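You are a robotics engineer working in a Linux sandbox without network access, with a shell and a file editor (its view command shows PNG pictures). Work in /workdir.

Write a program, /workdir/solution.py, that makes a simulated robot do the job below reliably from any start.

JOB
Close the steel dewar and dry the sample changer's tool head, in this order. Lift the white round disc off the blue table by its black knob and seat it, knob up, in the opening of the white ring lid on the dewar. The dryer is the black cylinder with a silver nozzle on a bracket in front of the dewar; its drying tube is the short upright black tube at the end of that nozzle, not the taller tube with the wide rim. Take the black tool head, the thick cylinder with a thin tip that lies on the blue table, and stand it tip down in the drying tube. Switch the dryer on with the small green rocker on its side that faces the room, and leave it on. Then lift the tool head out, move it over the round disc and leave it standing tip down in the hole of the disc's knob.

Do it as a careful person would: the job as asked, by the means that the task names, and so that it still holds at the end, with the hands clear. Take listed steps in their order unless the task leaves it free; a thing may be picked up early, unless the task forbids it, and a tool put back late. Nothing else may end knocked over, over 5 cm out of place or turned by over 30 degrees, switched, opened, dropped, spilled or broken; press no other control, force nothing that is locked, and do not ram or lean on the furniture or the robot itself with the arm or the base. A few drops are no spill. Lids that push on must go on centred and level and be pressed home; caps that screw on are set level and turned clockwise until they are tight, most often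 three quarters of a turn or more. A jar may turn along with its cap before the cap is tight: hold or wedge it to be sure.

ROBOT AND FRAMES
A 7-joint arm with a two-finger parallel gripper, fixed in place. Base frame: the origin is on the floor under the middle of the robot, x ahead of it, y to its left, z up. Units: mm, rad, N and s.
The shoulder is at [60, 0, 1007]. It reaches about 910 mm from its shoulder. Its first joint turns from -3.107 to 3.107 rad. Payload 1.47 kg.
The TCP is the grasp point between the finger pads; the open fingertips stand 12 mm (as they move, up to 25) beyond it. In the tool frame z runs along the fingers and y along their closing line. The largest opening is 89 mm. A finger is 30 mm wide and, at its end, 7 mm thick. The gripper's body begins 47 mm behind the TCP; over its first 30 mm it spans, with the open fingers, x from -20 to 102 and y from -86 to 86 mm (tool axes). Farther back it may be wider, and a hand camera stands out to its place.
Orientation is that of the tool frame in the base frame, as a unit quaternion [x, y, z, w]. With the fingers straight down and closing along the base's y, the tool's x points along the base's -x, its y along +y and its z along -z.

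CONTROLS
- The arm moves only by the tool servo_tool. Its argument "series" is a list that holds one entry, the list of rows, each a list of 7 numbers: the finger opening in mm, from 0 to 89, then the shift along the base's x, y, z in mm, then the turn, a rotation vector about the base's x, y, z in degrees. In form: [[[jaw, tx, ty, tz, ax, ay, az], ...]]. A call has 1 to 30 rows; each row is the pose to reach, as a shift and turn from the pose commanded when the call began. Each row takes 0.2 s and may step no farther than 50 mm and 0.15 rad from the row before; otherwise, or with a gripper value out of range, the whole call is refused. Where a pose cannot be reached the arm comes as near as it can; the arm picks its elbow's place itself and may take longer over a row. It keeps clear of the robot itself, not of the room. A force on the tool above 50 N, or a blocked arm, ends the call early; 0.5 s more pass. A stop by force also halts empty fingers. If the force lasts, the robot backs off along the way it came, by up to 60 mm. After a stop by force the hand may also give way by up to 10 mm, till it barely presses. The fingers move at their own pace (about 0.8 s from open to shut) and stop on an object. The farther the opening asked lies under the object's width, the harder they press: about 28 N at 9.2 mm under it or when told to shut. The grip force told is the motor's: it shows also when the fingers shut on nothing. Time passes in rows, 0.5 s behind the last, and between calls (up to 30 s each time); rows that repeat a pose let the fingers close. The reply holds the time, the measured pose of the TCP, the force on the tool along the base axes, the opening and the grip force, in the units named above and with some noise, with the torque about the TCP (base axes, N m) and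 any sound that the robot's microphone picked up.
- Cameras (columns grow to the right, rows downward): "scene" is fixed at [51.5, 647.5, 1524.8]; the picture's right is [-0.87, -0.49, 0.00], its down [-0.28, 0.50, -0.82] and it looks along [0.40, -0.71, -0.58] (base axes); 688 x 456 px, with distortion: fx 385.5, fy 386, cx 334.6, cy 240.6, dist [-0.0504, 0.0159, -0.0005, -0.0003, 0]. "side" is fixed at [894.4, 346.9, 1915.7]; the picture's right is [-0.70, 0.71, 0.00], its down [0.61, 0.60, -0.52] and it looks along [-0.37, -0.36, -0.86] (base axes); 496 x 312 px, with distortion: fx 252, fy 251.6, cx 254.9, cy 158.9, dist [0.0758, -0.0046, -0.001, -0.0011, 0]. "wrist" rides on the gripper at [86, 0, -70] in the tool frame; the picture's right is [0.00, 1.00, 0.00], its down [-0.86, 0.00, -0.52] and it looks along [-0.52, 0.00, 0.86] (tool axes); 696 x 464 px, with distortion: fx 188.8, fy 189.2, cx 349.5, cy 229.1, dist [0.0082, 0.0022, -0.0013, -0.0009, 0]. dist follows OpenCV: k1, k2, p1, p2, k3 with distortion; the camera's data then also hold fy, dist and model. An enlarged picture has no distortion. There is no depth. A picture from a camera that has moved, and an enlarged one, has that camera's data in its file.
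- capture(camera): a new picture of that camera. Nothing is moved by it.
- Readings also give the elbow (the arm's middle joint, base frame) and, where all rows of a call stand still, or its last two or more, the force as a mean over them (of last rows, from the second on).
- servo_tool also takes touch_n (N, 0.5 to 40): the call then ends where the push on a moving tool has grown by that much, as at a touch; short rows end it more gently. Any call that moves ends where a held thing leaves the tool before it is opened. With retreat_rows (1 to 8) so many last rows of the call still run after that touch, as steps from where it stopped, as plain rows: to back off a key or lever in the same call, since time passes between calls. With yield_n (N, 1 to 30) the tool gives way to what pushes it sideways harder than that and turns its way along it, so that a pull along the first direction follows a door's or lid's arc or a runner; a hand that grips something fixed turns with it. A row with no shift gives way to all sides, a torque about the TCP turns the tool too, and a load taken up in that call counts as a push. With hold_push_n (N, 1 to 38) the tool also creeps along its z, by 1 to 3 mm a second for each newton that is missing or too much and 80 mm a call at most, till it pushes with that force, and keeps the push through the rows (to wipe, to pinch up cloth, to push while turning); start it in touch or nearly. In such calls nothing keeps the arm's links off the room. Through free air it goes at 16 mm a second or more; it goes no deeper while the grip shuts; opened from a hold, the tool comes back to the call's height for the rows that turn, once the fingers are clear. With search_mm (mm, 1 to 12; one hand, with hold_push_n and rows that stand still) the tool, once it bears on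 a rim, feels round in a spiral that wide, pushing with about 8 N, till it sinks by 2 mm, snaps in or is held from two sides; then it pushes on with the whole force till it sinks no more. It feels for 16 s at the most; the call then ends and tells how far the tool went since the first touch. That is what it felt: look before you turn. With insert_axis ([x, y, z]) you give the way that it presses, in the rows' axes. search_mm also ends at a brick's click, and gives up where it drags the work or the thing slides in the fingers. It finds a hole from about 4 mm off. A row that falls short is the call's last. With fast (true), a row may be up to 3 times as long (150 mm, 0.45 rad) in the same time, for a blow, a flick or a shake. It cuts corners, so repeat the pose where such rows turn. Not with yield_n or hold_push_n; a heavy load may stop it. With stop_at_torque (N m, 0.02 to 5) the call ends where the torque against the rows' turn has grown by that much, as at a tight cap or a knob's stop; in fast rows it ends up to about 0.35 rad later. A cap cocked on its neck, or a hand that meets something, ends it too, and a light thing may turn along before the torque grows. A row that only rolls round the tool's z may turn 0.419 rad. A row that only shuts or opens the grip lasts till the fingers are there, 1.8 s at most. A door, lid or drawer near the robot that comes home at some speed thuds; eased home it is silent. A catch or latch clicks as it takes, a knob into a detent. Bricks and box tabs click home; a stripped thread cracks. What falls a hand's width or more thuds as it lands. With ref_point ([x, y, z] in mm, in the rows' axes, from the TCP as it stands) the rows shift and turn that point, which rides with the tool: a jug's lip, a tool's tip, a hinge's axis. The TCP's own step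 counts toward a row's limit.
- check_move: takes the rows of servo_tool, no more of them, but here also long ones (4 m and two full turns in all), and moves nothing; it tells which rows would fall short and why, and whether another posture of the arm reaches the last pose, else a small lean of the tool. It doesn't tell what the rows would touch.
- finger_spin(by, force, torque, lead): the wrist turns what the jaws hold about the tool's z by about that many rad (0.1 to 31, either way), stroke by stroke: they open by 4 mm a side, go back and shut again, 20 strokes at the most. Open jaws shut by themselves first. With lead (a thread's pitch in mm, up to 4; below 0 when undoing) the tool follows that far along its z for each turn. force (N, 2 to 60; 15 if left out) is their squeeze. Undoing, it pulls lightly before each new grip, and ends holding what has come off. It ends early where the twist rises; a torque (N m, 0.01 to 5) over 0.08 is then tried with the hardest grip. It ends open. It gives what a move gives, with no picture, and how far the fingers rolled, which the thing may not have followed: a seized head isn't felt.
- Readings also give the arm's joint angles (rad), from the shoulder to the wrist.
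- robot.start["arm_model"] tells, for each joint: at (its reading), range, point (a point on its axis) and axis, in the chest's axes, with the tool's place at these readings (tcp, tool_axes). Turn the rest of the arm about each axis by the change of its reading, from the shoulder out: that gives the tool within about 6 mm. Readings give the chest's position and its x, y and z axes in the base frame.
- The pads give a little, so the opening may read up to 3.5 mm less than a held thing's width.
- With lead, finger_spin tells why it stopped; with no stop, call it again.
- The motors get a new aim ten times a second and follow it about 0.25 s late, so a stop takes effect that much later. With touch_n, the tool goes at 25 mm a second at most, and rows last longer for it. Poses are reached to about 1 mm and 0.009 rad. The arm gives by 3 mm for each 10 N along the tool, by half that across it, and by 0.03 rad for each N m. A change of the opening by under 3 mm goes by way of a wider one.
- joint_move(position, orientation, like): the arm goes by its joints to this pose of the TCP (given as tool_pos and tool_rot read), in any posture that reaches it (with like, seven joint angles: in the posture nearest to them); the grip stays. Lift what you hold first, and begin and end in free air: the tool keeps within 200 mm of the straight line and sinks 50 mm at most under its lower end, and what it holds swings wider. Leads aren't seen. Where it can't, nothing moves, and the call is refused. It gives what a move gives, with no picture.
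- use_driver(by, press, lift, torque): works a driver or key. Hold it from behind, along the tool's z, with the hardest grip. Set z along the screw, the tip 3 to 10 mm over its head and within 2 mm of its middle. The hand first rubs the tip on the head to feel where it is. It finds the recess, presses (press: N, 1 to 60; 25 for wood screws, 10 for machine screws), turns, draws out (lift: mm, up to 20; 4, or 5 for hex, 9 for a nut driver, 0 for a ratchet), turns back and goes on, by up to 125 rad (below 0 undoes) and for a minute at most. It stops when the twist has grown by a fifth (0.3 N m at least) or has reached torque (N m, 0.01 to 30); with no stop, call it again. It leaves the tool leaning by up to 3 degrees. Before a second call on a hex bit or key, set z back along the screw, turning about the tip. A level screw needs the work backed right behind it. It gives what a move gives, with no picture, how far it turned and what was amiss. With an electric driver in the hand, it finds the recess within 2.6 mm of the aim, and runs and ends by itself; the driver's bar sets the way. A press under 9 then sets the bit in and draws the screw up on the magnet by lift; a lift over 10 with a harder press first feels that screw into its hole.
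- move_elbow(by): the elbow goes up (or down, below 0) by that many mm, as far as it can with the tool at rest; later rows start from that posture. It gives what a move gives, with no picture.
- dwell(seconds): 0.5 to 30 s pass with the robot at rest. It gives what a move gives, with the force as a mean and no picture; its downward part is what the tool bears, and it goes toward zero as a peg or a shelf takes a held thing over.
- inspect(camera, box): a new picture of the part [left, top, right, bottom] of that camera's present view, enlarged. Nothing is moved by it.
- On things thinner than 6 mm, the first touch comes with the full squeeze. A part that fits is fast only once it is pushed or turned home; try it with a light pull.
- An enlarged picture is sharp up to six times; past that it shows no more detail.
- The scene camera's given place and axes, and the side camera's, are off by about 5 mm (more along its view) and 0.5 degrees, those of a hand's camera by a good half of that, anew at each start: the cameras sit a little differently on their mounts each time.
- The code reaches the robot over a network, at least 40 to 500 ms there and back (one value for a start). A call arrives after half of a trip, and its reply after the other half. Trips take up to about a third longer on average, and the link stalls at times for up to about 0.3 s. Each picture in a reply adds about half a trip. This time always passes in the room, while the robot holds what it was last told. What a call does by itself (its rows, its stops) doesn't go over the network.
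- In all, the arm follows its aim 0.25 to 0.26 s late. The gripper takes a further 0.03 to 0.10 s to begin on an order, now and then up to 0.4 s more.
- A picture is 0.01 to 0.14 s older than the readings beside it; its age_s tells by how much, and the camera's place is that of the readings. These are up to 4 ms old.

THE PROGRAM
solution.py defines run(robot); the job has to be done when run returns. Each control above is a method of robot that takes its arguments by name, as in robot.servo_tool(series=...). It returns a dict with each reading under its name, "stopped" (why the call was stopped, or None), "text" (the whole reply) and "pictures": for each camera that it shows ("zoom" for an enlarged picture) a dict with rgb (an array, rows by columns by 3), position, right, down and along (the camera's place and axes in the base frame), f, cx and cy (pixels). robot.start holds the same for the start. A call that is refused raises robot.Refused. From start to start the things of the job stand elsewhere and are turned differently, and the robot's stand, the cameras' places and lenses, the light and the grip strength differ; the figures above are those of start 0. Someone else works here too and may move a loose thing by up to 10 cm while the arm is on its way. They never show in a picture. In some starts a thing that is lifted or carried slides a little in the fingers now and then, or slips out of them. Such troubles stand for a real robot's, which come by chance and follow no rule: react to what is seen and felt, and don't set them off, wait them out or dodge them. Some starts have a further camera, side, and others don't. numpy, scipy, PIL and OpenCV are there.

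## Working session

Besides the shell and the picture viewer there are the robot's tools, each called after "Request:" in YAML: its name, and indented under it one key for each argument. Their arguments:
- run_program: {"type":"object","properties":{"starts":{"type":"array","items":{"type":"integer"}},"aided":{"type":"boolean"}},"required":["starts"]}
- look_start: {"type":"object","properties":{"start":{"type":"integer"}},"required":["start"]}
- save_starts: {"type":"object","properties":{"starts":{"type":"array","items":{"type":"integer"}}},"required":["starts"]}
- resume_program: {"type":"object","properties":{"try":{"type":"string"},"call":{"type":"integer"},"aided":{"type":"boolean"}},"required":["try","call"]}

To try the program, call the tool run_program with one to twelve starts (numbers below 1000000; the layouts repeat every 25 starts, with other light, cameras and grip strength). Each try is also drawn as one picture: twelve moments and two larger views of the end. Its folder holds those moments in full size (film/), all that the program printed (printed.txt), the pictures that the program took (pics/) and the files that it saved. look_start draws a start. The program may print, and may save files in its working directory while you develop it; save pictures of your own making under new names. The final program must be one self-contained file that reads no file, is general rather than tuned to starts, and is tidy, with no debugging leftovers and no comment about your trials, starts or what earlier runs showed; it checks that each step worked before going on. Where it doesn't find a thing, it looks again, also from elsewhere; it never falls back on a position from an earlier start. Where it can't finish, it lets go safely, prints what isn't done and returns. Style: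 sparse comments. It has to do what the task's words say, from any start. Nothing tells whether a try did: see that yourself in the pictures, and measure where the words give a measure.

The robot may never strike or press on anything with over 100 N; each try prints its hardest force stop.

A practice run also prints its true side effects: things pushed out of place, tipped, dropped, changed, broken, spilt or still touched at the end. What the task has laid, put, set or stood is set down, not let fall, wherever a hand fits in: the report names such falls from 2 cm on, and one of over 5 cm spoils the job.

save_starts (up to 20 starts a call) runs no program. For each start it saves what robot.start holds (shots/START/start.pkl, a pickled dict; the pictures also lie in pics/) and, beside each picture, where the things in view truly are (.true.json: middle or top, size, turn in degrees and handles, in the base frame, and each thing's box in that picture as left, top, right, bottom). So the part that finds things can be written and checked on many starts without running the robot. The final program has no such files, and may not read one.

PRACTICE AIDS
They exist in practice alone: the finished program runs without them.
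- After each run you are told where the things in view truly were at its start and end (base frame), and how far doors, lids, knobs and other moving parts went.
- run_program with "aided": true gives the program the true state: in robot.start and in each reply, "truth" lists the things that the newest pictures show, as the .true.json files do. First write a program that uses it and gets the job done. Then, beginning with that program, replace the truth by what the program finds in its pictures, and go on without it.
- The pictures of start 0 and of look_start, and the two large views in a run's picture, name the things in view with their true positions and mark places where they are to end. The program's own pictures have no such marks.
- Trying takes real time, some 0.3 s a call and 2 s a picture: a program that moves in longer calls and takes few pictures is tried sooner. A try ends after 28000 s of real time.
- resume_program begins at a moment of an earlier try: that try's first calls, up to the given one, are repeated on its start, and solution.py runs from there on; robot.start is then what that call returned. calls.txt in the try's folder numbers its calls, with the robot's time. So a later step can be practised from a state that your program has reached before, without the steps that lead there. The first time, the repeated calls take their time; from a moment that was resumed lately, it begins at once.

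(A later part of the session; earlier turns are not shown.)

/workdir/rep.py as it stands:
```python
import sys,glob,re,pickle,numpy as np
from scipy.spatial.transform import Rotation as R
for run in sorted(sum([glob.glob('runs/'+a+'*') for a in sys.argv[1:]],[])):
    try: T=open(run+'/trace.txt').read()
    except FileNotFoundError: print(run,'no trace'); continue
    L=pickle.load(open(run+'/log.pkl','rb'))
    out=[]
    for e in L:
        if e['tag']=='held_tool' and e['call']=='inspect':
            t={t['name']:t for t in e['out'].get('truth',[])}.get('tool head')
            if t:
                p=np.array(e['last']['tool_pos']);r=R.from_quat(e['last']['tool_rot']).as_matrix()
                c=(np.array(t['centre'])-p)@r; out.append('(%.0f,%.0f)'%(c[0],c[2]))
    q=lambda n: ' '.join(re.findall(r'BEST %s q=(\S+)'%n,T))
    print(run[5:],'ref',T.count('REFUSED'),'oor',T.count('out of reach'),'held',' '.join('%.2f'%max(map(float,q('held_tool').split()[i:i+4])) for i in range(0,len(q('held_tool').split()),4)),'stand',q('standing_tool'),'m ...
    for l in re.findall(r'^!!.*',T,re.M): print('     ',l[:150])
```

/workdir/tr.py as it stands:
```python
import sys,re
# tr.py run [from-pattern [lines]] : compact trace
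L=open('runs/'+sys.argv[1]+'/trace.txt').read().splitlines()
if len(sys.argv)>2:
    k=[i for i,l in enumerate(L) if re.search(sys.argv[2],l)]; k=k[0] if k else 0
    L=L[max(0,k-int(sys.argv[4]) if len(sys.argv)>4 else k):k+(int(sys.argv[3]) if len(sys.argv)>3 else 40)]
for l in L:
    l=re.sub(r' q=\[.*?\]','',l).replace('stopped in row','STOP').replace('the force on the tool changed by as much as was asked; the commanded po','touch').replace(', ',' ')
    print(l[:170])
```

Request:
run_program:
  starts: [25,27,28,33,35,36,37,39,44,47]
  aided: true

```text
start 25: the program ran to its end; ended at 301 s after 130 calls; force stops 0; side effects: none; picture: runs/055_start25/film.png
truly, at the start (base frame, mm): round disc middle [680.0, 203.0, 815.0], turned 91.0 degrees; ring lid seat top [679.0, -218.0, 1008.0], turned -90.0 degrees; tool head middle [652.0, 422.0, 825.0], turned -90.0 degrees; drying tube top [435.0, -603.0, 882.0], turned -90.0 degrees; dryer switch middle [397.0, -447.0, 863.0], turned to 12.0 degrees (shut 12.0, open -12.0); disc port top [680.0, 203.0, 786.0], turned 91.0 degrees
truly, at the end (base frame, mm): round disc middle [679.0, -217.0, 1023.0], turned 3.0 degrees; ring lid seat top [679.0, -218.0, 1008.0], turned -90.0 degrees; tool head middle [675.0, -217.0, 1086.0], turned 12.0 degrees; drying tube top [435.0, -603.0, 882.0], turned -90.0 degrees; dryer switch middle [397.0, -447.0, 863.0], turned to -12.0 degrees (shut 12.0, open -12.0); disc port top [679.0, -217.0, 994.0], turned 3.0 degrees; ring lid middle [679.0, -218.0, 1005.0], turned -90.0 degrees; cream cable tag middle [668.0, -54.0, 834.0], turned to -0.0 degrees (shut -70.0, open 70.0); yellow cable tag middle [681.0, -48.0, 825.0], turned to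 0.0 degrees (shut -70.0, open 70.0)
truly, parts that move: dryer switch turns from 12 (shut) to -12 (open) degrees: 12 at the start, -12 to 12 on the way, -12 at the end; cream cable tag turns from -70 (shut) to 70 (open) degrees: -0 at the start, -0 to -0 on the way, -0 at the end; yellow cable tag turns from -70 (shut) to 70 (open) degrees: 0 at the start, 0 to 0 on the way, 0 at the end; red stop button slides from 0 (shut) to 5 (open) mm: 0 at the start, 0 to 0 on the way, 0 at the end; goniometer turntable turns from -16 (shut) to 16 (open) degrees: 0 at the start, 0 to 0 on the way, 0 at the end; right mirror knob turns from -150 (shut) to 150 (open) degrees: 40 at the start, 40 to 40 on the way, 40 at the end; left mirror knob turns from -150 (shut) to 150 (open) degrees: 0 at the start, 0 to 0 on the way, 0 at the end; scan button slides from 0 (shut) to 3 (open) mm: -0 at the start, -0 to -0 on the way, -0 at the end
The dewar is closed, the dryer is on and the tool head stands in the disc's knob.

start 27: the program ran to its end; ended at 255 s after 128 calls; force stops 0; side effects: none; picture: runs/055_start27/film.png
truly, at the start (base frame, mm): round disc middle [288.0, 515.0, 815.0], turned -36.0 degrees; ring lid seat top [528.0, 291.0, 1008.0], turned -45.0 degrees; tool head middle [56.0, 724.0, 825.0], turned -45.0 degrees; drying tube top [628.0, -154.0, 882.0], turned -45.0 degrees; disc port top [288.0, 515.0, 786.0], turned -36.0 degrees; ring lid middle [528.0, 291.0, 1005.0], turned -45.0 degrees
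truly, at the end (base frame, mm): round disc middle [529.0, 290.0, 1023.0], turned -128.0 degrees; ring lid seat top [528.0, 291.0, 1008.0], turned -45.0 degrees; tool head middle [76.0, 743.0, 825.0], turned -159.0 degrees; drying tube top [628.0, -154.0, 882.0], turned -45.0 degrees; disc port top [529.0, 290.0, 994.0], turned -128.0 degrees; left shutter lamp middle [336.0, 798.0, 885.0], turned -45.0 degrees; x-ray lamp middle [363.0, 717.0, 885.0], turned -45.0 degrees; right shutter lamp middle [407.0, 652.0, 885.0], turned -45.0 degrees; lamp lead middle [425.0, 729.0, 809.0]; lamp lead middle [458.0, 689.0, 809.0]
truly, parts that move: dryer switch turns from 12 (shut) to -12 (open) degrees: 12 at the start, 12 to 12 on the way, 12 at the end; red stop button slides from 0 (shut) to 5 (open) mm: 0 at the start, 0 to 0 on the way, 0 at the end; cream cable tag turns from -70 (shut) to 70 (open) degrees: -0 at the start, -0 to -0 on the way, -0 at the end; yellow cable tag turns from -70 (shut) to 70 (open) degrees: 0 at the start, 0 to 0 on the way, 0 at the end; goniometer turntable turns from -16 (shut) to 16 (open) degrees: 0 at the start, 0 to 0 on the way, 0 at the end; left mirror knob turns from -150 (shut) to 150 (open) degrees: 0 at the start, 0 to 0 on the way, 0 at the end; scan button slides from 0 (shut) to 3 (open) mm: -0 at the start, -0 to -0 on the way, -0 at the end
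stand tool in tube: the tool head is not seen in the fingers
stand tool in tube: the tool head is not seen in the fingers
stand tool in tube: the tool head is not seen in the fingers
stand tool in tube: the tool head is not seen in the fingers
stand tool in tube: the tool head is not seen in the fingers
stand tool in tube: the tool head is not seen in the fingers
stand tool in tube: the tool head is not seen in the fingers
stand tool in tube: the tool head is not seen in the fingers
stand tool in tube: the tool head is not seen in the fingers
stand tool in tube: the tool head is not seen in the fingers
Not done: stand tool in tube, switch on, stand tool in knob, clear hand

start 28: the program ran to its end; ended at 1248 s after 627 calls; force stops 0; side effects: tool head on the floor; picture: runs/055_start28/film.png
truly, at the start (base frame, mm): round disc middle [284.0, 557.0, 815.0], turned -121.0 degrees; ring lid seat top [493.0, 326.0, 1008.0], turned -45.0 degrees; tool head middle [21.0, 760.0, 825.0], turned -45.0 degrees; drying tube top [593.0, -119.0, 882.0], turned -45.0 degrees; disc port top [284.0, 557.0, 786.0], turned -121.0 degrees; ring lid middle [493.0, 326.0, 1005.0], turned -45.0 degrees; cream cable tag middle [369.0, 435.0, 834.0], turned to -0.0 degrees (shut -70.0, open 70.0); yellow cable tag middle [374.0, 448.0, 825.0], turned to 0.0 degrees (shut -70.0, open 70.0)
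truly, at the end (base frame, mm): round disc middle [490.0, 328.0, 1023.0], turned 70.0 degrees; ring lid seat top [491.0, 328.0, 1008.0], turned -43.0 degrees; tool head middle [-375.0, 710.0, 18.0], turned -28.0 degrees; drying tube top [593.0, -119.0, 882.0], turned -45.0 degrees; disc port top [490.0, 328.0, 994.0], turned 70.0 degrees
truly, parts that move: cream cable tag turns from -70 (shut) to 70 (open) degrees: -0 at the start, -0 to -0 on the way, -0 at the end; yellow cable tag turns from -70 (shut) to 70 (open) degrees: 0 at the start, 0 to 0 on the way, 0 at the end; dryer switch turns from 12 (shut) to -12 (open) degrees: 12 at the start, 12 to 12 on the way, 12 at the end; red stop button slides from 0 (shut) to 5 (open) mm: 0 at the start, 0 to 0 on the way, 0 at the end; goniometer turntable turns from -16 (shut) to 16 (open) degrees: 0 at the start, 0 to 0 on the way, 0 at the end; left mirror knob turns from -150 (shut) to 150 (open) degrees: 0 at the start, 0 to 0 on the way, 0 at the end; scan button slides from 0 (shut) to 3 (open) mm: -0 at the start, -0 to -0 on the way, -0 at the end; right mirror knob turns from -150 (shut) to 150 (open) degrees: 40 at the start, 40 to 40 on the way, 40 at the end
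seat disc: a move was stopped: stopped in row 14: the held thing left the tool; the commanded pose is now the measured one
seat disc: a move was stopped: stopped in row 9: the held thing left the tool; the commanded pose is now the measured one
stand tool in tube: a move was stopped: the held thing left the tool; the commanded pose is now the measured one
stand tool in tube: the tool head is not to be found
stand tool in tube: the tool head is not to be found
stand tool in tube: the tool head is not to be found
stand tool in tube: the tool head is not to be found
stand tool in tube: the tool head is not to be found
stand tool in tube: the tool head is not to be found
stand tool in tube: the tool head is not to be found
stand tool in tube: the tool head is not to be found
stand tool in tube: the tool head is not to be found
Not done: stand tool in tube, switch on, stand tool in knob, clear hand

start 33: the program ran to its end; ended at 317 s after 154 calls; force stops 0; side effects: none; picture: runs/055_start33/film.png
truly, at the start (base frame, mm): round disc middle [478.0, 50.0, 815.0], turned 24.0 degrees; ring lid seat top [479.0, -318.0, 1008.0], turned -90.0 degrees; tool head middle [452.0, 322.0, 825.0], turned -90.0 degrees; drying tube top [235.0, -704.0, 882.0], turned -90.0 degrees; dryer switch middle [197.0, -548.0, 863.0], turned to 12.0 degrees (shut 12.0, open -12.0); disc port top [478.0, 50.0, 786.0], turned 24.0 degrees
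truly, at the end (base frame, mm): round disc middle [478.0, -317.0, 1023.0], turned -111.0 degrees; ring lid seat top [479.0, -318.0, 1008.0], turned -90.0 degrees; tool head middle [473.0, -317.0, 1086.0], turned -5.0 degrees; drying tube top [235.0, -704.0, 882.0], turned -90.0 degrees; disc port top [478.0, -317.0, 994.0], turned -111.0 degrees; ring lid middle [479.0, -318.0, 1005.0], turned -90.0 degrees; yellow cable tag middle [481.0, -148.0, 825.0], turned to 0.0 degrees (shut -70.0, open 70.0); small spot lamp middle [698.0, -116.0, 943.0], turned -90.0 degrees
truly, parts that move: dryer switch turns from 12 (shut) to -12 (open) degrees: 12 at the start, -12 to 12 on the way, -12 at the end; yellow cable tag turns from -70 (shut) to 70 (open) degrees: 0 at the start, 0 to 0 on the way, 0 at the end; red stop button slides from 0 (shut) to 5 (open) mm: 0 at the start, 0 to 0 on the way, 0 at the end; right mirror knob turns from -150 (shut) to 150 (open) degrees: 40 at the start, 40 to 40 on the way, 40 at the end; goniometer turntable turns from -16 (shut) to 16 (open) degrees: 0 at the start, 0 to 0 on the way, 0 at the end; left mirror knob turns from -150 (shut) to 150 (open) degrees: 0 at the start, 0 to 0 on the way, 0 at the end; cream cable tag turns from -70 (shut) to 70 (open) degrees: -0 at the start, -0 to -0 on the way, -0 at the end; scan button slides from 0 (shut) to 3 (open) mm: -0 at the start, -0 to -0 on the way, -0 at the end
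seat disc: a move was stopped: stopped in row 11: the held thing left the tool; the commanded pose is now the measured one
The dewar is closed, the dryer is on and the tool head stands in the disc's knob.

start 35: the program ran to its end; ended at 434 s after 194 calls; force stops 0; side effects: none; picture: runs/055_start35/film.png
truly, at the start (base frame, mm): round disc middle [679.0, 184.0, 815.0], turned 111.0 degrees; ring lid seat top [679.0, -168.0, 1008.0], turned -90.0 degrees; tool head middle [652.0, 472.0, 825.0], turned -90.0 degrees; drying tube top [435.0, -554.0, 882.0], turned -90.0 degrees; dryer switch middle [397.0, -398.0, 863.0], turned to 12.0 degrees (shut 12.0, open -12.0); disc port top [679.0, 184.0, 786.0], turned 111.0 degrees
truly, at the end (base frame, mm): round disc middle [681.0, -168.0, 1023.0], turned 5.0 degrees; ring lid seat top [681.0, -168.0, 1008.0], turned -90.0 degrees; tool head middle [678.0, -170.0, 1086.0], turned 16.0 degrees; drying tube top [435.0, -554.0, 882.0], turned -90.0 degrees; dryer switch middle [397.0, -398.0, 863.0], turned to -12.0 degrees (shut 12.0, open -12.0); disc port top [681.0, -168.0, 994.0], turned 5.0 degrees; ring lid middle [681.0, -168.0, 1005.0], turned -90.0 degrees; blue sample puck middle [715.0, -234.0, 862.0], turned -90.0 degrees
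truly, parts that move: dryer switch turns from 12 (shut) to -12 (open) degrees: 12 at the start, -12 to 12 on the way, -12 at the end; cream cable tag turns from -70 (shut) to 70 (open) degrees: -0 at the start, -0 to -0 on the way, -0 at the end; yellow cable tag turns from -70 (shut) to 70 (open) degrees: 0 at the start, 0 to 0 on the way, 0 at the end; red stop button slides from 0 (shut) to 5 (open) mm: 0 at the start, 0 to 0 on the way, 0 at the end; right mirror knob turns from -150 (shut) to 150 (open) degrees: 40 at the start, 40 to 40 on the way, 40 at the end; left mirror knob turns from -150 (shut) to 150 (open) degrees: 0 at the start, 0 to 0 on the way, 0 at the end; goniometer turntable turns from -16 (shut) to 16 (open) degrees: 0 at the start, 0 to 0 on the way, 0 at the end; scan button slides from 0 (shut) to 3 (open) mm: -0 at the start, -0 to -0 on the way, -0 at the end
seat disc: the knob is not between the fingers
seat disc: the knob slid in the fingers
stand tool in knob: the tool head does not stand in the hole
The dewar is closed, the dryer is on and the tool head stands in the disc's knob.

start 36: the program ran to its end; ended at 321 s after 154 calls; force stops 0; side effects: none; picture: runs/055_start36/film.png
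truly, at the start (base frame, mm): round disc middle [647.0, 237.0, 815.0], turned -177.0 degrees; ring lid seat top [629.0, -168.0, 1008.0], turned -90.0 degrees; tool head middle [602.0, 472.0, 825.0], turned -90.0 degrees; drying tube top [385.0, -554.0, 882.0], turned -90.0 degrees; dryer switch middle [347.0, -398.0, 863.0], turned to 12.0 degrees (shut 12.0, open -12.0); disc port top [647.0, 237.0, 786.0], turned -177.0 degrees; ring lid middle [629.0, -168.0, 1005.0], turned -90.0 degrees
truly, at the end (base frame, mm): round disc middle [628.0, -168.0, 1023.0], turned 75.0 degrees; ring lid seat top [629.0, -168.0, 1008.0], turned -90.0 degrees; tool head middle [622.0, -170.0, 1086.0], turned 15.0 degrees; drying tube top [385.0, -554.0, 882.0], turned -90.0 degrees; disc port top [628.0, -168.0, 994.0], turned 75.0 degrees; ring lid middle [629.0, -168.0, 1005.0], turned -90.0 degrees; blue sample puck middle [665.0, -234.0, 862.0], turned -90.0 degrees; yellow cable tag middle [631.0, 2.0, 825.0], turned to 0.0 degrees (shut -70.0, open 70.0)
truly, parts that move: dryer switch turns from 12 (shut) to -12 (open) degrees: 12 at the start, -12 to 12 on the way, -12 at the end; yellow cable tag turns from -70 (shut) to 70 (open) degrees: 0 at the start, 0 to 0 on the way, 0 at the end; red stop button slides from 0 (shut) to 5 (open) mm: 0 at the start, 0 to 0 on the way, 0 at the end; goniometer turntable turns from -16 (shut) to 16 (open) degrees: 0 at the start, 0 to 0 on the way, 0 at the end; left mirror knob turns from -150 (shut) to 150 (open) degrees: 0 at the start, 0 to 0 on the way, 0 at the end; right mirror knob turns from -150 (shut) to 150 (open) degrees: 40 at the start, 40 to 40 on the way, 40 at the end; cream cable tag turns from -70 (shut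) to 70 (open) degrees: -0 at the start, -0 to -0 on the way, -0 at the end; scan button slides from 0 (shut) to 3 (open) mm: -0 at the start, -0 to -0 on the way, -0 at the end
seat disc: the knob slid in the fingers
The dewar is closed, the dryer is on and the tool head stands in the disc's knob.

start 37: the program ran to its end; ended at 276 s after 130 calls; force stops 0; side effects: none; picture: runs/055_start37/film.png
truly, at the start (base frame, mm): round disc middle [677.0, 153.0, 815.0], turned -31.0 degrees; ring lid seat top [679.0, -218.0, 1008.0], turned -90.0 degrees; tool head middle [652.0, 422.0, 825.0], turned -90.0 degrees; drying tube top [435.0, -603.0, 882.0], turned -90.0 degrees; disc port top [677.0, 153.0, 786.0], turned -31.0 degrees
truly, at the end (base frame, mm): round disc middle [678.0, -218.0, 1023.0], turned -122.0 degrees; ring lid seat top [679.0, -218.0, 1008.0], turned -90.0 degrees; tool head middle [673.0, -219.0, 1086.0], turned 12.0 degrees; drying tube top [435.0, -603.0, 882.0], turned -90.0 degrees; disc port top [678.0, -218.0, 994.0], turned -122.0 degrees; ring lid middle [679.0, -218.0, 1005.0], turned -90.0 degrees; blue sample puck middle [715.0, -284.0, 862.0], turned -90.0 degrees; yellow cable tag middle [681.0, -48.0, 825.0], turned to 0.0 degrees (shut -70.0, open 70.0)
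truly, parts that move: yellow cable tag turns from -70 (shut) to 70 (open) degrees: 0 at the start, 0 to 0 on the way, 0 at the end; dryer switch turns from 12 (shut) to -12 (open) degrees: 12 at the start, -12 to 12 on the way, -12 at the end; red stop button slides from 0 (shut) to 5 (open) mm: 0 at the start, 0 to 0 on the way, 0 at the end; right mirror knob turns from -150 (shut) to 150 (open) degrees: 40 at the start, 40 to 40 on the way, 40 at the end; left mirror knob turns from -150 (shut) to 150 (open) degrees: 0 at the start, 0 to 0 on the way, 0 at the end; cream cable tag turns from -70 (shut) to 70 (open) degrees: -0 at the start, -0 to -0 on the way, -0 at the end; goniometer turntable turns from -16 (shut) to 16 (open) degrees: 0 at the start, 0 to 0 on the way, 0 at the end; scan button slides from 0 (shut) to 3 (open) mm: -0 at the start, -0 to -0 on the way, -0 at the end
The dewar is closed, the dryer is on and the tool head stands in the disc's knob.

start 39: the program ran to its end; ended at 270 s after 143 calls; force stops 0; side effects: none; picture: runs/055_start39/film.png
truly, at the start (base frame, mm): round disc middle [244.0, 559.0, 815.0], turned 22.0 degrees; ring lid seat top [528.0, 291.0, 1008.0], turned -45.0 degrees; tool head middle [56.0, 724.0, 825.0], turned -45.0 degrees; drying tube top [628.0, -154.0, 882.0], turned -45.0 degrees; dryer switch middle [491.0, -71.0, 863.0], turned to 12.0 degrees (shut 12.0, open -12.0); disc port top [244.0, 559.0, 786.0], turned 22.0 degrees; ring lid middle [528.0, 291.0, 1005.0], turned -45.0 degrees
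truly, at the end (base frame, mm): round disc middle [528.0, 290.0, 1023.0], turned -70.0 degrees; ring lid seat top [528.0, 291.0, 1008.0], turned -45.0 degrees; tool head middle [524.0, 284.0, 1086.0], turned 63.0 degrees; drying tube top [628.0, -154.0, 882.0], turned -45.0 degrees; dryer switch middle [491.0, -71.0, 863.0], turned to -12.0 degrees (shut 12.0, open -12.0); disc port top [528.0, 290.0, 994.0], turned -70.0 degrees; ring lid middle [528.0, 291.0, 1005.0], turned -45.0 degrees; blue sample puck middle [600.0, 269.0, 862.0], turned -45.0 degrees
truly, parts that move: dryer switch turns from 12 (shut) to -12 (open) degrees: 12 at the start, -12 to 12 on the way, -12 at the end; red stop button slides from 0 (shut) to 5 (open) mm: 0 at the start, 0 to 0 on the way, 0 at the end; right mirror knob turns from -150 (shut) to 150 (open) degrees: 40 at the start, 40 to 40 on the way, 40 at the end; left mirror knob turns from -150 (shut) to 150 (open) degrees: 0 at the start, 0 to 0 on the way, 0 at the end; cream cable tag turns from -70 (shut) to 70 (open) degrees: -0 at the start, -0 to -0 on the way, -0 at the end; yellow cable tag turns from -70 (shut) to 70 (open) degrees: 0 at the start, 0 to 0 on the way, 0 at the end; goniometer turntable turns from -16 (shut) to 16 (open) degrees: 0 at the start, 0 to 0 on the way, 0 at the end; scan button slides from 0 (shut) to 3 (open) mm: -0 at the start, -0 to -0 on the way, -0 at the end
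stand tool in knob: the tool head's tip missed the hole
The dewar is closed, the dryer is on and the tool head stands in the disc's knob.

start 44: the program ran to its end; ended at 306 s after 155 calls; force stops 0; side effects: none; picture: runs/055_start44/film.png
truly, at the start (base frame, mm): round disc middle [451.0, 119.0, 815.0], turned 174.0 degrees; ring lid seat top [429.0, -268.0, 1008.0], turned -90.0 degrees; tool head middle [402.0, 372.0, 825.0], turned -90.0 degrees; drying tube top [185.0, -654.0, 882.0], turned -90.0 degrees; disc port top [451.0, 119.0, 786.0], turned 174.0 degrees; right shutter lamp middle [599.0, 74.0, 885.0], turned -90.0 degrees; ring lid middle [429.0, -268.0, 1005.0], turned -90.0 degrees; x-ray lamp middle [614.0, 150.0, 885.0], turned -90.0 degrees; small spot lamp middle [648.0, -66.0, 943.0], turned -90.0 degrees; right mirror knob middle [745.0, -4.0, 1033.0], turned to 40.0 degrees (shut -150.0, open 150.0); spot lamp lead middle [599.0, -41.0, 883.0]; cream cable tag middle [418.0, -104.0, 834.0], turned to -0.0 degrees (shut -70.0, open 70.0); left mirror knob middle [740.0, 212.0, 1039.0], turned to 0.0 degrees (shut -150.0, open 150.0); yellow cable tag middle [431.0, -98.0, 825.0], turned to 0.0 degrees (shut -70.0, open 70.0); left shutter lamp middle [652.0, 227.0, 885.0], turned -90.0 degrees
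truly, at the end (base frame, mm): round disc middle [426.0, -267.0, 1023.0], turned 81.0 degrees; ring lid seat top [427.0, -268.0, 1008.0], turned -91.0 degrees; tool head middle [419.0, -267.0, 1086.0], turned -5.0 degrees; drying tube top [185.0, -654.0, 882.0], turned -90.0 degrees; disc port top [426.0, -267.0, 994.0], turned 81.0 degrees; ring lid middle [427.0, -268.0, 1005.0], turned -91.0 degrees; cream cable tag middle [418.0, -104.0, 834.0], turned to -0.0 degrees (shut -70.0, open 70.0); blue sample puck middle [465.0, -334.0, 862.0], turned -90.0 degrees; yellow cable tag middle [431.0, -98.0, 825.0], turned to 0.0 degrees (shut -70.0, open 70.0); small spot lamp middle [648.0, -66.0, 943.0], turned -90.0 degrees
truly, parts that move: right mirror knob turns from -150 (shut) to 150 (open) degrees: 40 at the start, 40 to 40 on the way, 40 at the end; cream cable tag turns from -70 (shut) to 70 (open) degrees: -0 at the start, -0 to -0 on the way, -0 at the end; left mirror knob turns from -150 (shut) to 150 (open) degrees: 0 at the start, 0 to 0 on the way, 0 at the end; yellow cable tag turns from -70 (shut) to 70 (open) degrees: 0 at the start, 0 to 0 on the way, 0 at the end; dryer switch turns from 12 (shut) to -12 (open) degrees: 12 at the start, -12 to 12 on the way, -12 at the end; red stop button slides from 0 (shut) to 5 (open) mm: 0 at the start, 0 to 0 on the way, 0 at the end; goniometer turntable turns from -16 (shut) to 16 (open) degrees: 0 at the start, 0 to 0 on the way, 0 at the end; scan button slides from 0 (shut) to 3 (open) mm: -0 at the start, -0 to -0 on the way, -0 at the end
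stand tool in tube: the tool head slid toward the fingertips
The dewar is closed, the dryer is on and the tool head stands in the disc's knob.

start 47: the program ran to its end; ended at 329 s after 143 calls; force stops 0; side effects: none; picture: runs/055_start47/film.png
truly, at the start (base frame, mm): round disc middle [255.0, 583.0, 815.0], turned -31.0 degrees; ring lid seat top [528.0, 291.0, 1008.0], turned -45.0 degrees; tool head middle [56.0, 724.0, 825.0], turned -45.0 degrees; drying tube top [628.0, -154.0, 882.0], turned -45.0 degrees; disc port top [255.0, 583.0, 786.0], turned -31.0 degrees; ring lid middle [528.0, 291.0, 1005.0], turned -45.0 degrees; right shutter lamp middle [406.0, 652.0, 885.0], turned -45.0 degrees; small spot lamp middle [540.0, 589.0, 943.0], turned -45.0 degrees; spot lamp lead middle [487.0, 572.0, 883.0]; green sample puck middle [546.0, 366.0, 862.0], turned -45.0 degrees
truly, at the end (base frame, mm): round disc middle [528.0, 290.0, 1023.0], turned -119.0 degrees; ring lid seat top [528.0, 291.0, 1008.0], turned -45.0 degrees; tool head middle [526.0, 286.0, 1086.0], turned 63.0 degrees; drying tube top [628.0, -154.0, 882.0], turned -45.0 degrees; disc port top [528.0, 290.0, 994.0], turned -119.0 degrees; ring lid middle [528.0, 291.0, 1005.0], turned -45.0 degrees
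truly, parts that move: dryer switch turns from 12 (shut) to -12 (open) degrees: 12 at the start, -12 to 12 on the way, -12 at the end; red stop button slides from 0 (shut) to 5 (open) mm: 0 at the start, 0 to 0 on the way, 0 at the end; goniometer turntable turns from -16 (shut) to 16 (open) degrees: 0 at the start, 0 to 0 on the way, 0 at the end; right mirror knob turns from -150 (shut) to 150 (open) degrees: 40 at the start, 40 to 40 on the way, 40 at the end; left mirror knob turns from -150 (shut) to 150 (open) degrees: 0 at the start, 0 to 0 on the way, 0 at the end; yellow cable tag turns from -70 (shut) to 70 (open) degrees: 0 at the start, 0 to 0 on the way, 0 at the end; scan button slides from 0 (shut) to 3 (open) mm: -0 at the start, -0 to -0 on the way, -0 at the end
stand tool in knob: the tool head's tip missed the hole
The dewar is closed, the dryer is on and the tool head stands in the disc's knob.
```

```bash
cd /workdir; python3 rep.py 055 | cut -c1-260 | grep -v "not to be found" | uniq -w 22 ; python3 tr.py 055_start27 roll_tool 26 3 | cut -c1-140;  python3 tr.py 055_start28 roll_tool 22 4 | cut -c1-150
```

```text
055_start25 ref 0 oor 0 held 0.98 1.00 0.86 stand 0.84 0.84 0.83 meas min 0.71 (19,10) (24,7) (24,5)
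055_start27 ref 0 oor 0 held 0.98 0.62 0.47 0.47 0.44 0.39 0.42 0.57 0.42 0.49 0.54 stand  meas min 0.76 (19,10) (35,-31) (34,-31) (34,-30) (35,-31) (34,-30) (35,-30) (35,-30) (35,-31) (35,-31) (35,-31)
      !! stand_tool after call 73: the tool head is not seen in the fingers
055_start28 ref 0 oor 0 held 0.97 stand  meas min 0.00 (19,10)
      !! seat_disc after call 35: a move was stopped: stopped in row 14: the held thing left the tool; the commanded pose is now the measured one
      !! stand_tool after call 111: a move was stopped: the held thing left the tool; the commanded pose is now the measured one
055_start33 ref 0 oor 0 held 0.98 0.93 0.93 stand 0.80 0.86 0.83 meas min 0.65 (20,8) (23,9) (19,3)
      !! seat_disc after call 35: a move was stopped: stopped in row 11: the held thing left the tool; the commanded pose is now the measured one
055_start35 ref 0 oor 0 held 0.98 0.91 0.97 0.93 stand 0.89 0.86 0.58 0.69 0.81 meas min 0.00 (18,9) (22,11) (19,3) (20,2)
      !! seat_disc after call 29: the knob is not between the fingers
      !! stand_tool after call 165: the tool head does not stand in the hole
055_start36 ref 0 oor 0 held 0.98 1.00 0.79 stand 0.88 0.88 0.73 meas min 0.74 (20,9) (23,10) (21,3)
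      !! seat_disc after call 36: the knob slid in the fingers
055_start37 ref 0 oor 0 held 0.98 0.93 0.88 stand 0.83 0.84 0.80 meas min 0.68 (18,9) (19,10) (19,4)
055_start39 ref 0 oor 0 held 0.97 0.93 0.81 0.86 stand 0.83 0.84 0.77 meas min 0.68 (20,8) (20,8) (18,4) (18,3)
      !! stand_tool after call 124: the tool head's tip missed the hole
055_start44 ref 0 oor 0 held 1.00 0.98 0.99 0.93 stand 0.89 0.91 0.73 meas min 0.65 (17,26) (20,10) (30,-26) (26,4)
      !! stand_tool after call 66: the tool head slid toward the fingertips
055_start47 ref 0 oor 0 held 0.98 0.97 0.78 0.84 stand 0.86 0.86 0.73 meas min 0.70 (19,10) (18,10) (19,2) (18,3)
      !! stand_tool after call 124: the tool head's tip missed the hole
#57 servo t=116 p=[53.5 704.2 829.7] F=[-0.5 -1.8 2.0] o=29.3  
#58 servo t=117 p=[54.5 705.0 836.7] F=[0.0 -0.3 -3.2] o=29.3  
#59 dwell t=119 p=[54.6 705.1 836.8] F=[0.8 -0.2 -4.0] o=29.3  
>> roll_tool
#60 servo t=120 p=[104.4 736.1 843.0] F=[-0.2 0.9 -4.3] o=29.3  
#61 dwell t=122 p=[104.9 735.7 842.7] F=[0.1 -0.7 -4.6] o=29.3  
#62 inspect held_tool | round disc [529.0 290.0 1023.0] t0 y-128.0 | tool head [109.0 756.0 839.0] t86 y-134.0
      BEST held_tool q=0.98 [62.7 -0.3 30.1] tilt 69.9 az -0
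      BEST held_tool q=0.98 [62.7 -0.3 30.0] tilt 69.9 az -0
      BEST held_tool q=0.98 [62.7 -0.3 30.1] tilt 70.0 az -0
      BEST held_tool q=0.98 [62.7 -0.3 30.1] tilt 70.0 az -0
#63 joint t=126 p=[104.5 735.9 854.4] F=[0.3 0.1 -4.9] o=29.3  
#64 joint t=128 p=[104.7 735.2 877.7] F=[0.7 -0.3 -3.7] o=29.3  
#65 joint t=130 p=[104.3 735.4 936.4] F=[1.4 0.0 -5.3] o=29.3  
>> carry_tool
#66 joint t=134 p=[104.2 735.2 950.4] F=[0.6 -0.1 -3.7] o=35.9  
#67 joint t=138 p=[104.7 735.9 1198.2] F=[0.3 -0.2 -4.2] o=35.9  
#68 joint t=142 p=[477.4 550.3 1207.0] F=[0.0 0.5 -3.9] o=34.8  
#69 joint t=143 p=[665.7 205.3 1207.2] F=[0.0 0.3 -3.9] o=34.8  
#70 joint t=146 p=[629.0 -154.3 1199.0] F=[-0.2 0.6 -3.4] o=34.8  
#71 joint t=148 p=[628.6 -155.2 1092.6] F=[1.0 -0.5 -4.7] o=34.8  
>> insert_tool
#72 dwell t=150 p=[628.6 -155.0 1092.4] F=[0.3 0.4 -4.0] o=34.8  
#73 inspect held_tool | round disc [529.0 290.0 1023.0] t0 y-128.0 | tool head [600.0 -149.0 1055.0] t12 y18.0
      BEST held_tool q=0.62 [82.2 -2.0 -46.0] tilt 79.8 az -3
      BEST held_tool q=0.00
      BEST held_tool q=0.00
      BEST held_tool q=0.00
!! stand_tool after call 73: the tool head is not seen in the fingers
      BEST measure q=0.74 [32.4 804.9 815.4] tilt 82.8 az 77
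#102 servo t=228 p=[17.6 739.1 830.5] F=[-0.8 0.3 0.8] o=29.2  
#103 servo t=229 p=[18.2 739.5 835.7] F=[-0.2 0.9 -4.2] o=29.2  
#104 dwell t=230 p=[18.1 739.7 837.7] F=[0.1 0.0 -4.6] o=29.2  
>> roll_tool
#105 servo t=233 p=[66.7 770.0 844.5] F=[-0.1 -0.3 -4.8] o=29.2  
#106 dwell t=234 p=[67.2 769.9 844.7] F=[-0.5 0.2 -4.6] o=29.2  
#107 inspect held_tool | round disc [490.0 328.0 1023.0] t0 y70.0 | tool head [71.0 791.0 841.0] t87 y-139.0
      BEST held_tool q=0.97 [62.6 0.6 29.7] tilt 70.5 az 1
      BEST held_tool q=0.97 [62.6 0.6 29.6] tilt 70.4 az 1
      BEST held_tool q=0.97 [62.6 0.6 29.7] tilt 70.5 az 1
      BEST held_tool q=0.97 [62.6 0.6 29.8] tilt 70.6 az 1
#108 joint t=238 p=[67.4 769.6 855.6] F=[1.0 0.1 -4.7] o=29.2  
#109 joint t=241 p=[68.0 769.7 879.3] F=[-0.7 1.1 -4.4] o=29.2  
#110 joint t=243 p=[67.2 770.1 941.1] F=[-0.4 0.1 0.1] o=22.0  
>> carry_tool
#111 joint t=245 p=[67.5 769.1 937.4] F=[0.7 0.3 0.0] o=0.0 the held thing left the tool; the commanded pose is now the measured one ['heard: thud thu
!! stand_tool after call 111: a move was stopped: the held thing left the tool; the commanded pose is now the measured one
>> recover
#112 dwell t=247 p=[67.5 769.1 937.6] F=[-0.2 0.0 -0.1] o=0.0  
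#113 servo t=249 p=[68.0 770.0 937.5] F=[1.6 0.8 -0.3] o=88.7  
#114 servo t=251 p=[96.9 728.0 938.6] F=[0.6 -0.2 -0.6] o=88.7  
>> stand_tool
>> take_lying_tool
>> locate
#115 servo t=255 p=[96.4 729.1 1160.3] F=[-0.1 0.9 -0.4] o=88.7  
```

```bash
cd /workdir && ls && cat mk.sh && wc -l src/*.py && cat src/a_base.py
```

```text
armconst.py
cal.pkl
dev.py
grips.py
haz.py
haz2.py
kin.py
layouts.py
lib0.py
logs.py
main.py
main_tube.py
meas.py
mk.sh
mk_aided.sh
mk_exp.sh
montage.py
pick.py
pics
rep.py
runs
seat.py
sh.py
shots
slide.py
solution.py
src
src_v1
src_v2
src_v3
src_v4
src_v5
src_v6
start0
t1.py
t10.py
t11.py
t12.py
t13.py
t14.py
t15.py
t16.py
t17.py
t18.py
t19.py
t2.py
t20.py
t21.py
t22.py
t23.py
t24.py
t25.py
t3.py
t30.py
t31.py
t32.py
t33.py
t34.py
t35.py
t36.py
t37.py
t38.py
t39.py
t4.py
t40.py
t41.py
t42.py
t43.py
t44.py
t45.py
t46.py
t47.py
t5.py
t6.py
t7.py
t8.py
t9.py
tools_list.py
tr.py
v
# sh mk.sh dev | final
cd /workdir
if [ "$1" = final ]; then cat src/a_base.py src/b_arm.py src/c_vision.py src/d_job.py > solution.py
else cat src/a_base.py src/b_arm.py src/c_vision.py src/d_job.py src/dev_spy.py src/dev_wrap.py > solution.py; fi
python3 -c "import ast;ast.parse(open('/workdir/solution.py').read())" && wc -l solution.py
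   84 src/a_base.py
  135 src/aided_main.py
  201 src/b_arm.py
  299 src/c_vision.py
  381 src/d_job.py
   33 src/dev_spy.py
   40 src/dev_wrap.py
   18 src/exp10.py
   35 src/exp11.py
   27 src/exp12.py
   41 src/exp13.py
   13 src/exp14.py
   30 src/exp15.py
   32 src/exp16.py
   22 src/exp17.py
   25 src/exp18.py
   24 src/exp19.py
   26 src/exp2.py
   15 src/exp20.py
   33 src/exp21.py
   36 src/exp22.py
   33 src/exp23.py
   31 src/exp3.py
   22 src/exp4.py
   15 src/exp5.py
   20 src/exp6.py
   21 src/exp7.py
   32 src/exp8.py
   32 src/exp9.py
   36 src/exp_main.py
 1792 total
"""Close the dewar, dry the tool head and stand it in the disc. Units: mm, degrees, N."""
from copy import copy
from itertools import cycle
from typing import NamedTuple

import cv2
import numpy as np
from scipy.ndimage import gaussian_filter1d
from scipy.optimize import least_squares
from scipy.spatial.transform import Rotation

UP = np.array([0.0, 0.0, 1.0])
OPEN, SHUT = 89.0, 0.0
TABLE, SEAT, MOUTH = 800.0, 1008.0, 926.5  # heights of the table, the seat in the lid and the tube's mouth
CLEAR, CARRY = 1160.0, 1200.0  # heights at which the empty hand and the hand with the tool head cross the station
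DISC_TOP, KNOB_TOP = 8.0, 31.0  # above the disc's underside
KNOB_GRIP = 68.5  # a smaller opening means that the fingers have left the knob's foot
# The disc's way from beside the flange onto the lid: distance from the lid's middle, height and pitch.
RAMP = ((332, 1004, 0), (316, 1003, 0), (295, 992, 9), (268, 988, 17), (165, 1020, 17), (138, 1024, 8), (105, 1022, 0))
TIP, NECK = 45.0, -67.0  # the tool head's tip and the grip under its collar, along its axis from its shoulder
SLANT = 70.0  # between the fingers and the held tool head, whose tip is on the camera's side
CAMERA_CORNER = np.array([108.0, 0.0, -85.0])  # in the tool frame


class Trouble(Exception):
    """A step did not work out."""


def unit(v):
    v = np.asarray(v, float)
    return v / np.linalg.norm(v, axis=-1, keepdims=True)


def norm(v):
    return float(np.linalg.norm(v))


def dot(a, b):
    return (a * b).sum(-1)


def turn(vector):
    return Rotation.from_rotvec(vector, degrees=True).as_matrix()


def turn_vector(matrix):
    return Rotation.from_matrix(matrix).as_rotvec(degrees=True)


def bearing(v):
    return float(np.degrees(np.arctan2(v[1], v[0])))


def heading(azimuth):
    return turn(azimuth * UP)[:, 0]


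def angle(a, b):
    return float(np.degrees(np.arccos(np.clip(unit(a) @ unit(b), -1, 1))))


def wrap(degrees):
    return (degrees + 180) % 360 - 180


def swing(a, b):
    """The shortest rotation that takes direction a to direction b."""
    axis = np.cross(a, b)
    return turn(unit(axis) * angle(a, b)) if norm(axis) > 1e-9 else np.eye(3)


def aim(azimuth, tilt, roll=0.0):
    """Fingers tilted from straight down toward the azimuth; unrolled, the camera is on top."""
    return turn(azimuth * UP) @ turn([0, -tilt, 0]) @ np.diag([1.0, -1.0, -1.0]) @ turn(roll * UP)


def at_height(point, z):
    return np.array([point[0], point[1], z])


def fingertip(opening):
    """How far the fingertips stand beyond the TCP."""
    return float(np.interp(opening, [0, 28, 57, 72, 80, 89], [24.4, 25, 21.9, 18.1, 15.7, 12.4]))
```

```bash
cd /workdir && cat src/b_arm.py
```

```text
class Kinematics:
    def __init__(self, start):
        model = start["arm_model"]
        chest, origin = np.array(start["chest axes"]).T, np.array(start["chest position"])
        self.zero = np.array(model["at"])
        self.low, self.high = np.array(model["range"]).T
        self.low[5] = -0.1  # the wrist bends one way only, so it never has to flip over
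        self.points = np.array(model["point"]) @ chest.T + origin
        self.axes = unit(np.array(model["axis"]) @ chest.T)
        self.tcp = chest @ model["tcp"] + origin
        self.rot = Rotation.from_matrix(chest @ np.array(model["tool_axes"]).T).as_matrix()
        self.shoulder = self.points[0]

    def forward(self, q):
        steps = Rotation.from_rotvec(self.axes * (q - self.zero)[:, None]).as_matrix()
        rot, shift, points, axes = np.eye(3), np.zeros(3), [], []
        for point, axis, step in zip(self.points, self.axes, steps):
            points.append(rot @ point + shift)
            axes.append(rot @ axis)
            shift = shift + rot @ (point - step @ point)
            rot = rot @ step
        return rot @ self.tcp + shift, rot @ self.rot, np.array(points), np.array(axes)

    def _strain(self, q):
        """Residuals that favour an upright elbow, a plain wrist and room to the joints' ends."""
        room = np.minimum(q - self.low, self.high - q)
        stretch = max(0.0, 1.0 - q[3])
        return np.r_[q[2], 0.35 * q[4], 3 * np.maximum(0, 0.4 - room), 3 * stretch]

    def posture(self, pos, rot, near):
        """The most comfortable joint angles for a pose, or None."""
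        def residuals(q):
            p, r = self.forward(q)[:2]
            return np.r_[p - pos, 4 * turn_vector(r @ rot.T), self._strain(q)]

        azimuth = np.radians(bearing(pos - self.shoulder))
        best, least = None, np.inf
        for wrist in ((0, 0.9, 0), (0, 0.9, 2.2), (0, 0.9, -2.2), (2, 0.6, 0)):
            seed = np.clip([azimuth, 0.3, 0, 1.6, *wrist], self.low + 0.1, self.high - 0.1)
            fit = least_squares(residuals, seed, bounds=(self.low, self.high), max_nfev=40, ftol=1e-4)
            cost = norm(fit.fun[6:]) ** 2 + 0.002 * norm(fit.x - near) ** 2
            if norm(fit.fun[:6]) < 1.5 and cost < least:
                best, least = fit.x, cost
        return best


class Arm:
    def __init__(self, robot):
        self.robot = robot
        self.state = robot.start
        self.model = Kinematics(robot.start)
        self.jaw = OPEN
        self.heard = ""
        self.commanded = self.pos, self.rot

    @property
    def pos(self):
        return np.array(self.state["tool_pos"], float)

    @property
    def rot(self):
        return Rotation.from_quat(self.state["tool_rot"]).as_matrix()

    @property
    def joints(self):
        return np.array(self.state["joint angles"], float)

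    @property
    def opening(self):
        return self.state["opening"]

    @property
    def holding(self):
        return self.jaw == SHUT and 20 < self.opening < 76

    def radial(self, point):
        return bearing(point - self.model.shoulder)

    def _note(self, reply, commanded):
        self.state = reply
        followed = not reply["stopped"] and self.is_at(*commanded)
        self.commanded = commanded if followed else (self.pos, self.rot)
        self.heard += " ".join(line for line in reply["text"].splitlines() if line.startswith("heard"))
        return reply["stopped"]

    def _rows(self, poses, **options):
        """Passes through the poses, one a row. Returns why it stopped early, or None."""
        for first in range(0, len(poses), 30):
            part, (pos, rot) = poses[first:first + 30], self.commanded
            rows = [[self.jaw, *(p - pos), *turn_vector(r @ rot.T)] for p, r in part]
            stopped = self._note(self.robot.servo_tool(series=[np.round(rows, 4).tolist()], **options), part[-1])
            if stopped:
                return stopped
        return None

    def path(self, corners, step=25.0, touch=None):
        """Moves the TCP straight from pose to pose. Returns why it stopped early, or None."""
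        poses = []
        for (start, first), (pos, rot) in zip([self.commanded, *corners], corners):
            twist = turn_vector(rot @ first.T)
            count = int(max(norm(pos - start) / step, norm(twist) / 5)) + 1
            poses += [(start + (pos - start) * k, turn(twist * k) @ first) for k in np.arange(1, count + 1) / count]
        return self._rows(poses, **({"touch_n": touch} if touch else {}))

    def line(self, pos, rot=None, step=25.0, touch=None):
        return self.path([(pos, self.commanded[1] if rot is None else rot)], step, touch)

    def move(self, pos, rot=None, step=25.0):
        """A straight move through free air that has to arrive."""
        rot = self.commanded[1] if rot is None else rot
        stopped = self.line(pos, rot, step)
        if stopped:
            raise Trouble("a move was stopped: " + stopped)
        if not self.is_at(pos, rot):
            self.travel(pos, rot)

    def feel(self, shift, force, step=2.0):
        """Moves slowly by the shift, or until a touch. Returns whether it touched."""
        return bool(self.line(self.commanded[0] + shift, step=step, touch=force))

    def settle(self):
        """Presses lightly and feels round until what it holds sinks into place."""
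        self._rows([self.commanded] * 3, hold_push_n=8, search_mm=4)
        self.commanded = self.pos, self.rot

    def is_at(self, pos, rot):
        return norm(pos - self.pos) < 6 and norm(turn_vector(rot @ self.rot.T)) < 2.5

    def _leg(self, q, pos, rot):
        quaternion = Rotation.from_matrix(rot).as_quat()
        try:
            reply = self.robot.joint_move(position=pos.tolist(), orientation=quaternion.tolist(), like=q.tolist())
        except self.robot.Refused:
            count = int(np.abs(q - self.joints).sum() / 0.06) + 2
            poses = [self.model.forward(k)[:2] for k in np.linspace(self.joints, q, count)[1:]]
            if min(p[2] for p, _ in poses) < min(self.pos[2], pos[2]) - 50:
                raise Trouble("there is no clear way to a pose") from None
            return self._rows(poses)
        return self._note(reply, (pos, rot))

    def travel(self, pos, rot):
        """Goes by the joints, in short legs, to a comfortable posture at the pose."""
        if self.is_at(pos, rot):
            return
        start, goal = self.joints, self.model.posture(pos, rot, self.joints)
        if goal is None:
            raise Trouble("a pose is out of reach")
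        change = goal - start
        legs = int(abs(change[0] + change[2]) / 0.9) + 1
        for leg in range(1, legs + 1):
            q = start + change * leg / legs
            stopped = self._leg(q, *((pos, rot) if leg == legs else self.model.forward(q)[:2]))
            if stopped:
                raise Trouble("a move was stopped: " + stopped)
        if not self.is_at(pos, rot):
            self.line(pos, rot)
        if not self.is_at(pos, rot):
            raise Trouble("the arm fell short of a pose")

    def go(self, pos, rot, height=CLEAR):
        """Goes up, across over the furniture, and down."""
        if self.pos[2] < height - 50:
            self.move(self.within_reach(at_height(self.pos, height), self.rot))
        if pos[2] < height - 50:
            self.travel(self.within_reach(at_height(pos, height), rot), rot)
            self.move(pos, rot)
        else:
            self.travel(pos, rot)

    def reaches(self, pos, rot, bend=0.7):
        q = self.model.posture(pos, rot, self.joints)
        return q is not None and q[3] > bend

    def within_reach(self, pos, rot):
        """The position, drawn toward the robot until the elbow stays well bent."""
        inward = -heading(self.radial(pos))
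        for pull in range(0, 300, 30):
            if self.reaches(pos + pull * inward, rot, bend=1.0):
                break
        return pos + pull * inward

    def leaned(self, pos, rot):
        """The orientation, leaned outward no more than it takes to reach the position."""
        for lean in range(20):
            leaned = swing(-UP, aim(self.radial(pos), lean)[:, 2]) @ rot
            if self.reaches(pos, leaned):
                return leaned
        raise Trouble("a pose is out of reach")

    def grip(self, opening):
        self.jaw = float(opening)
        self._rows([self.commanded])

    def rest(self, seconds):
        self._note(self.robot.dwell(seconds=seconds), self.commanded)

    def weight(self):
        self.rest(0.8)
        return -self.state["mean force"][2]
```

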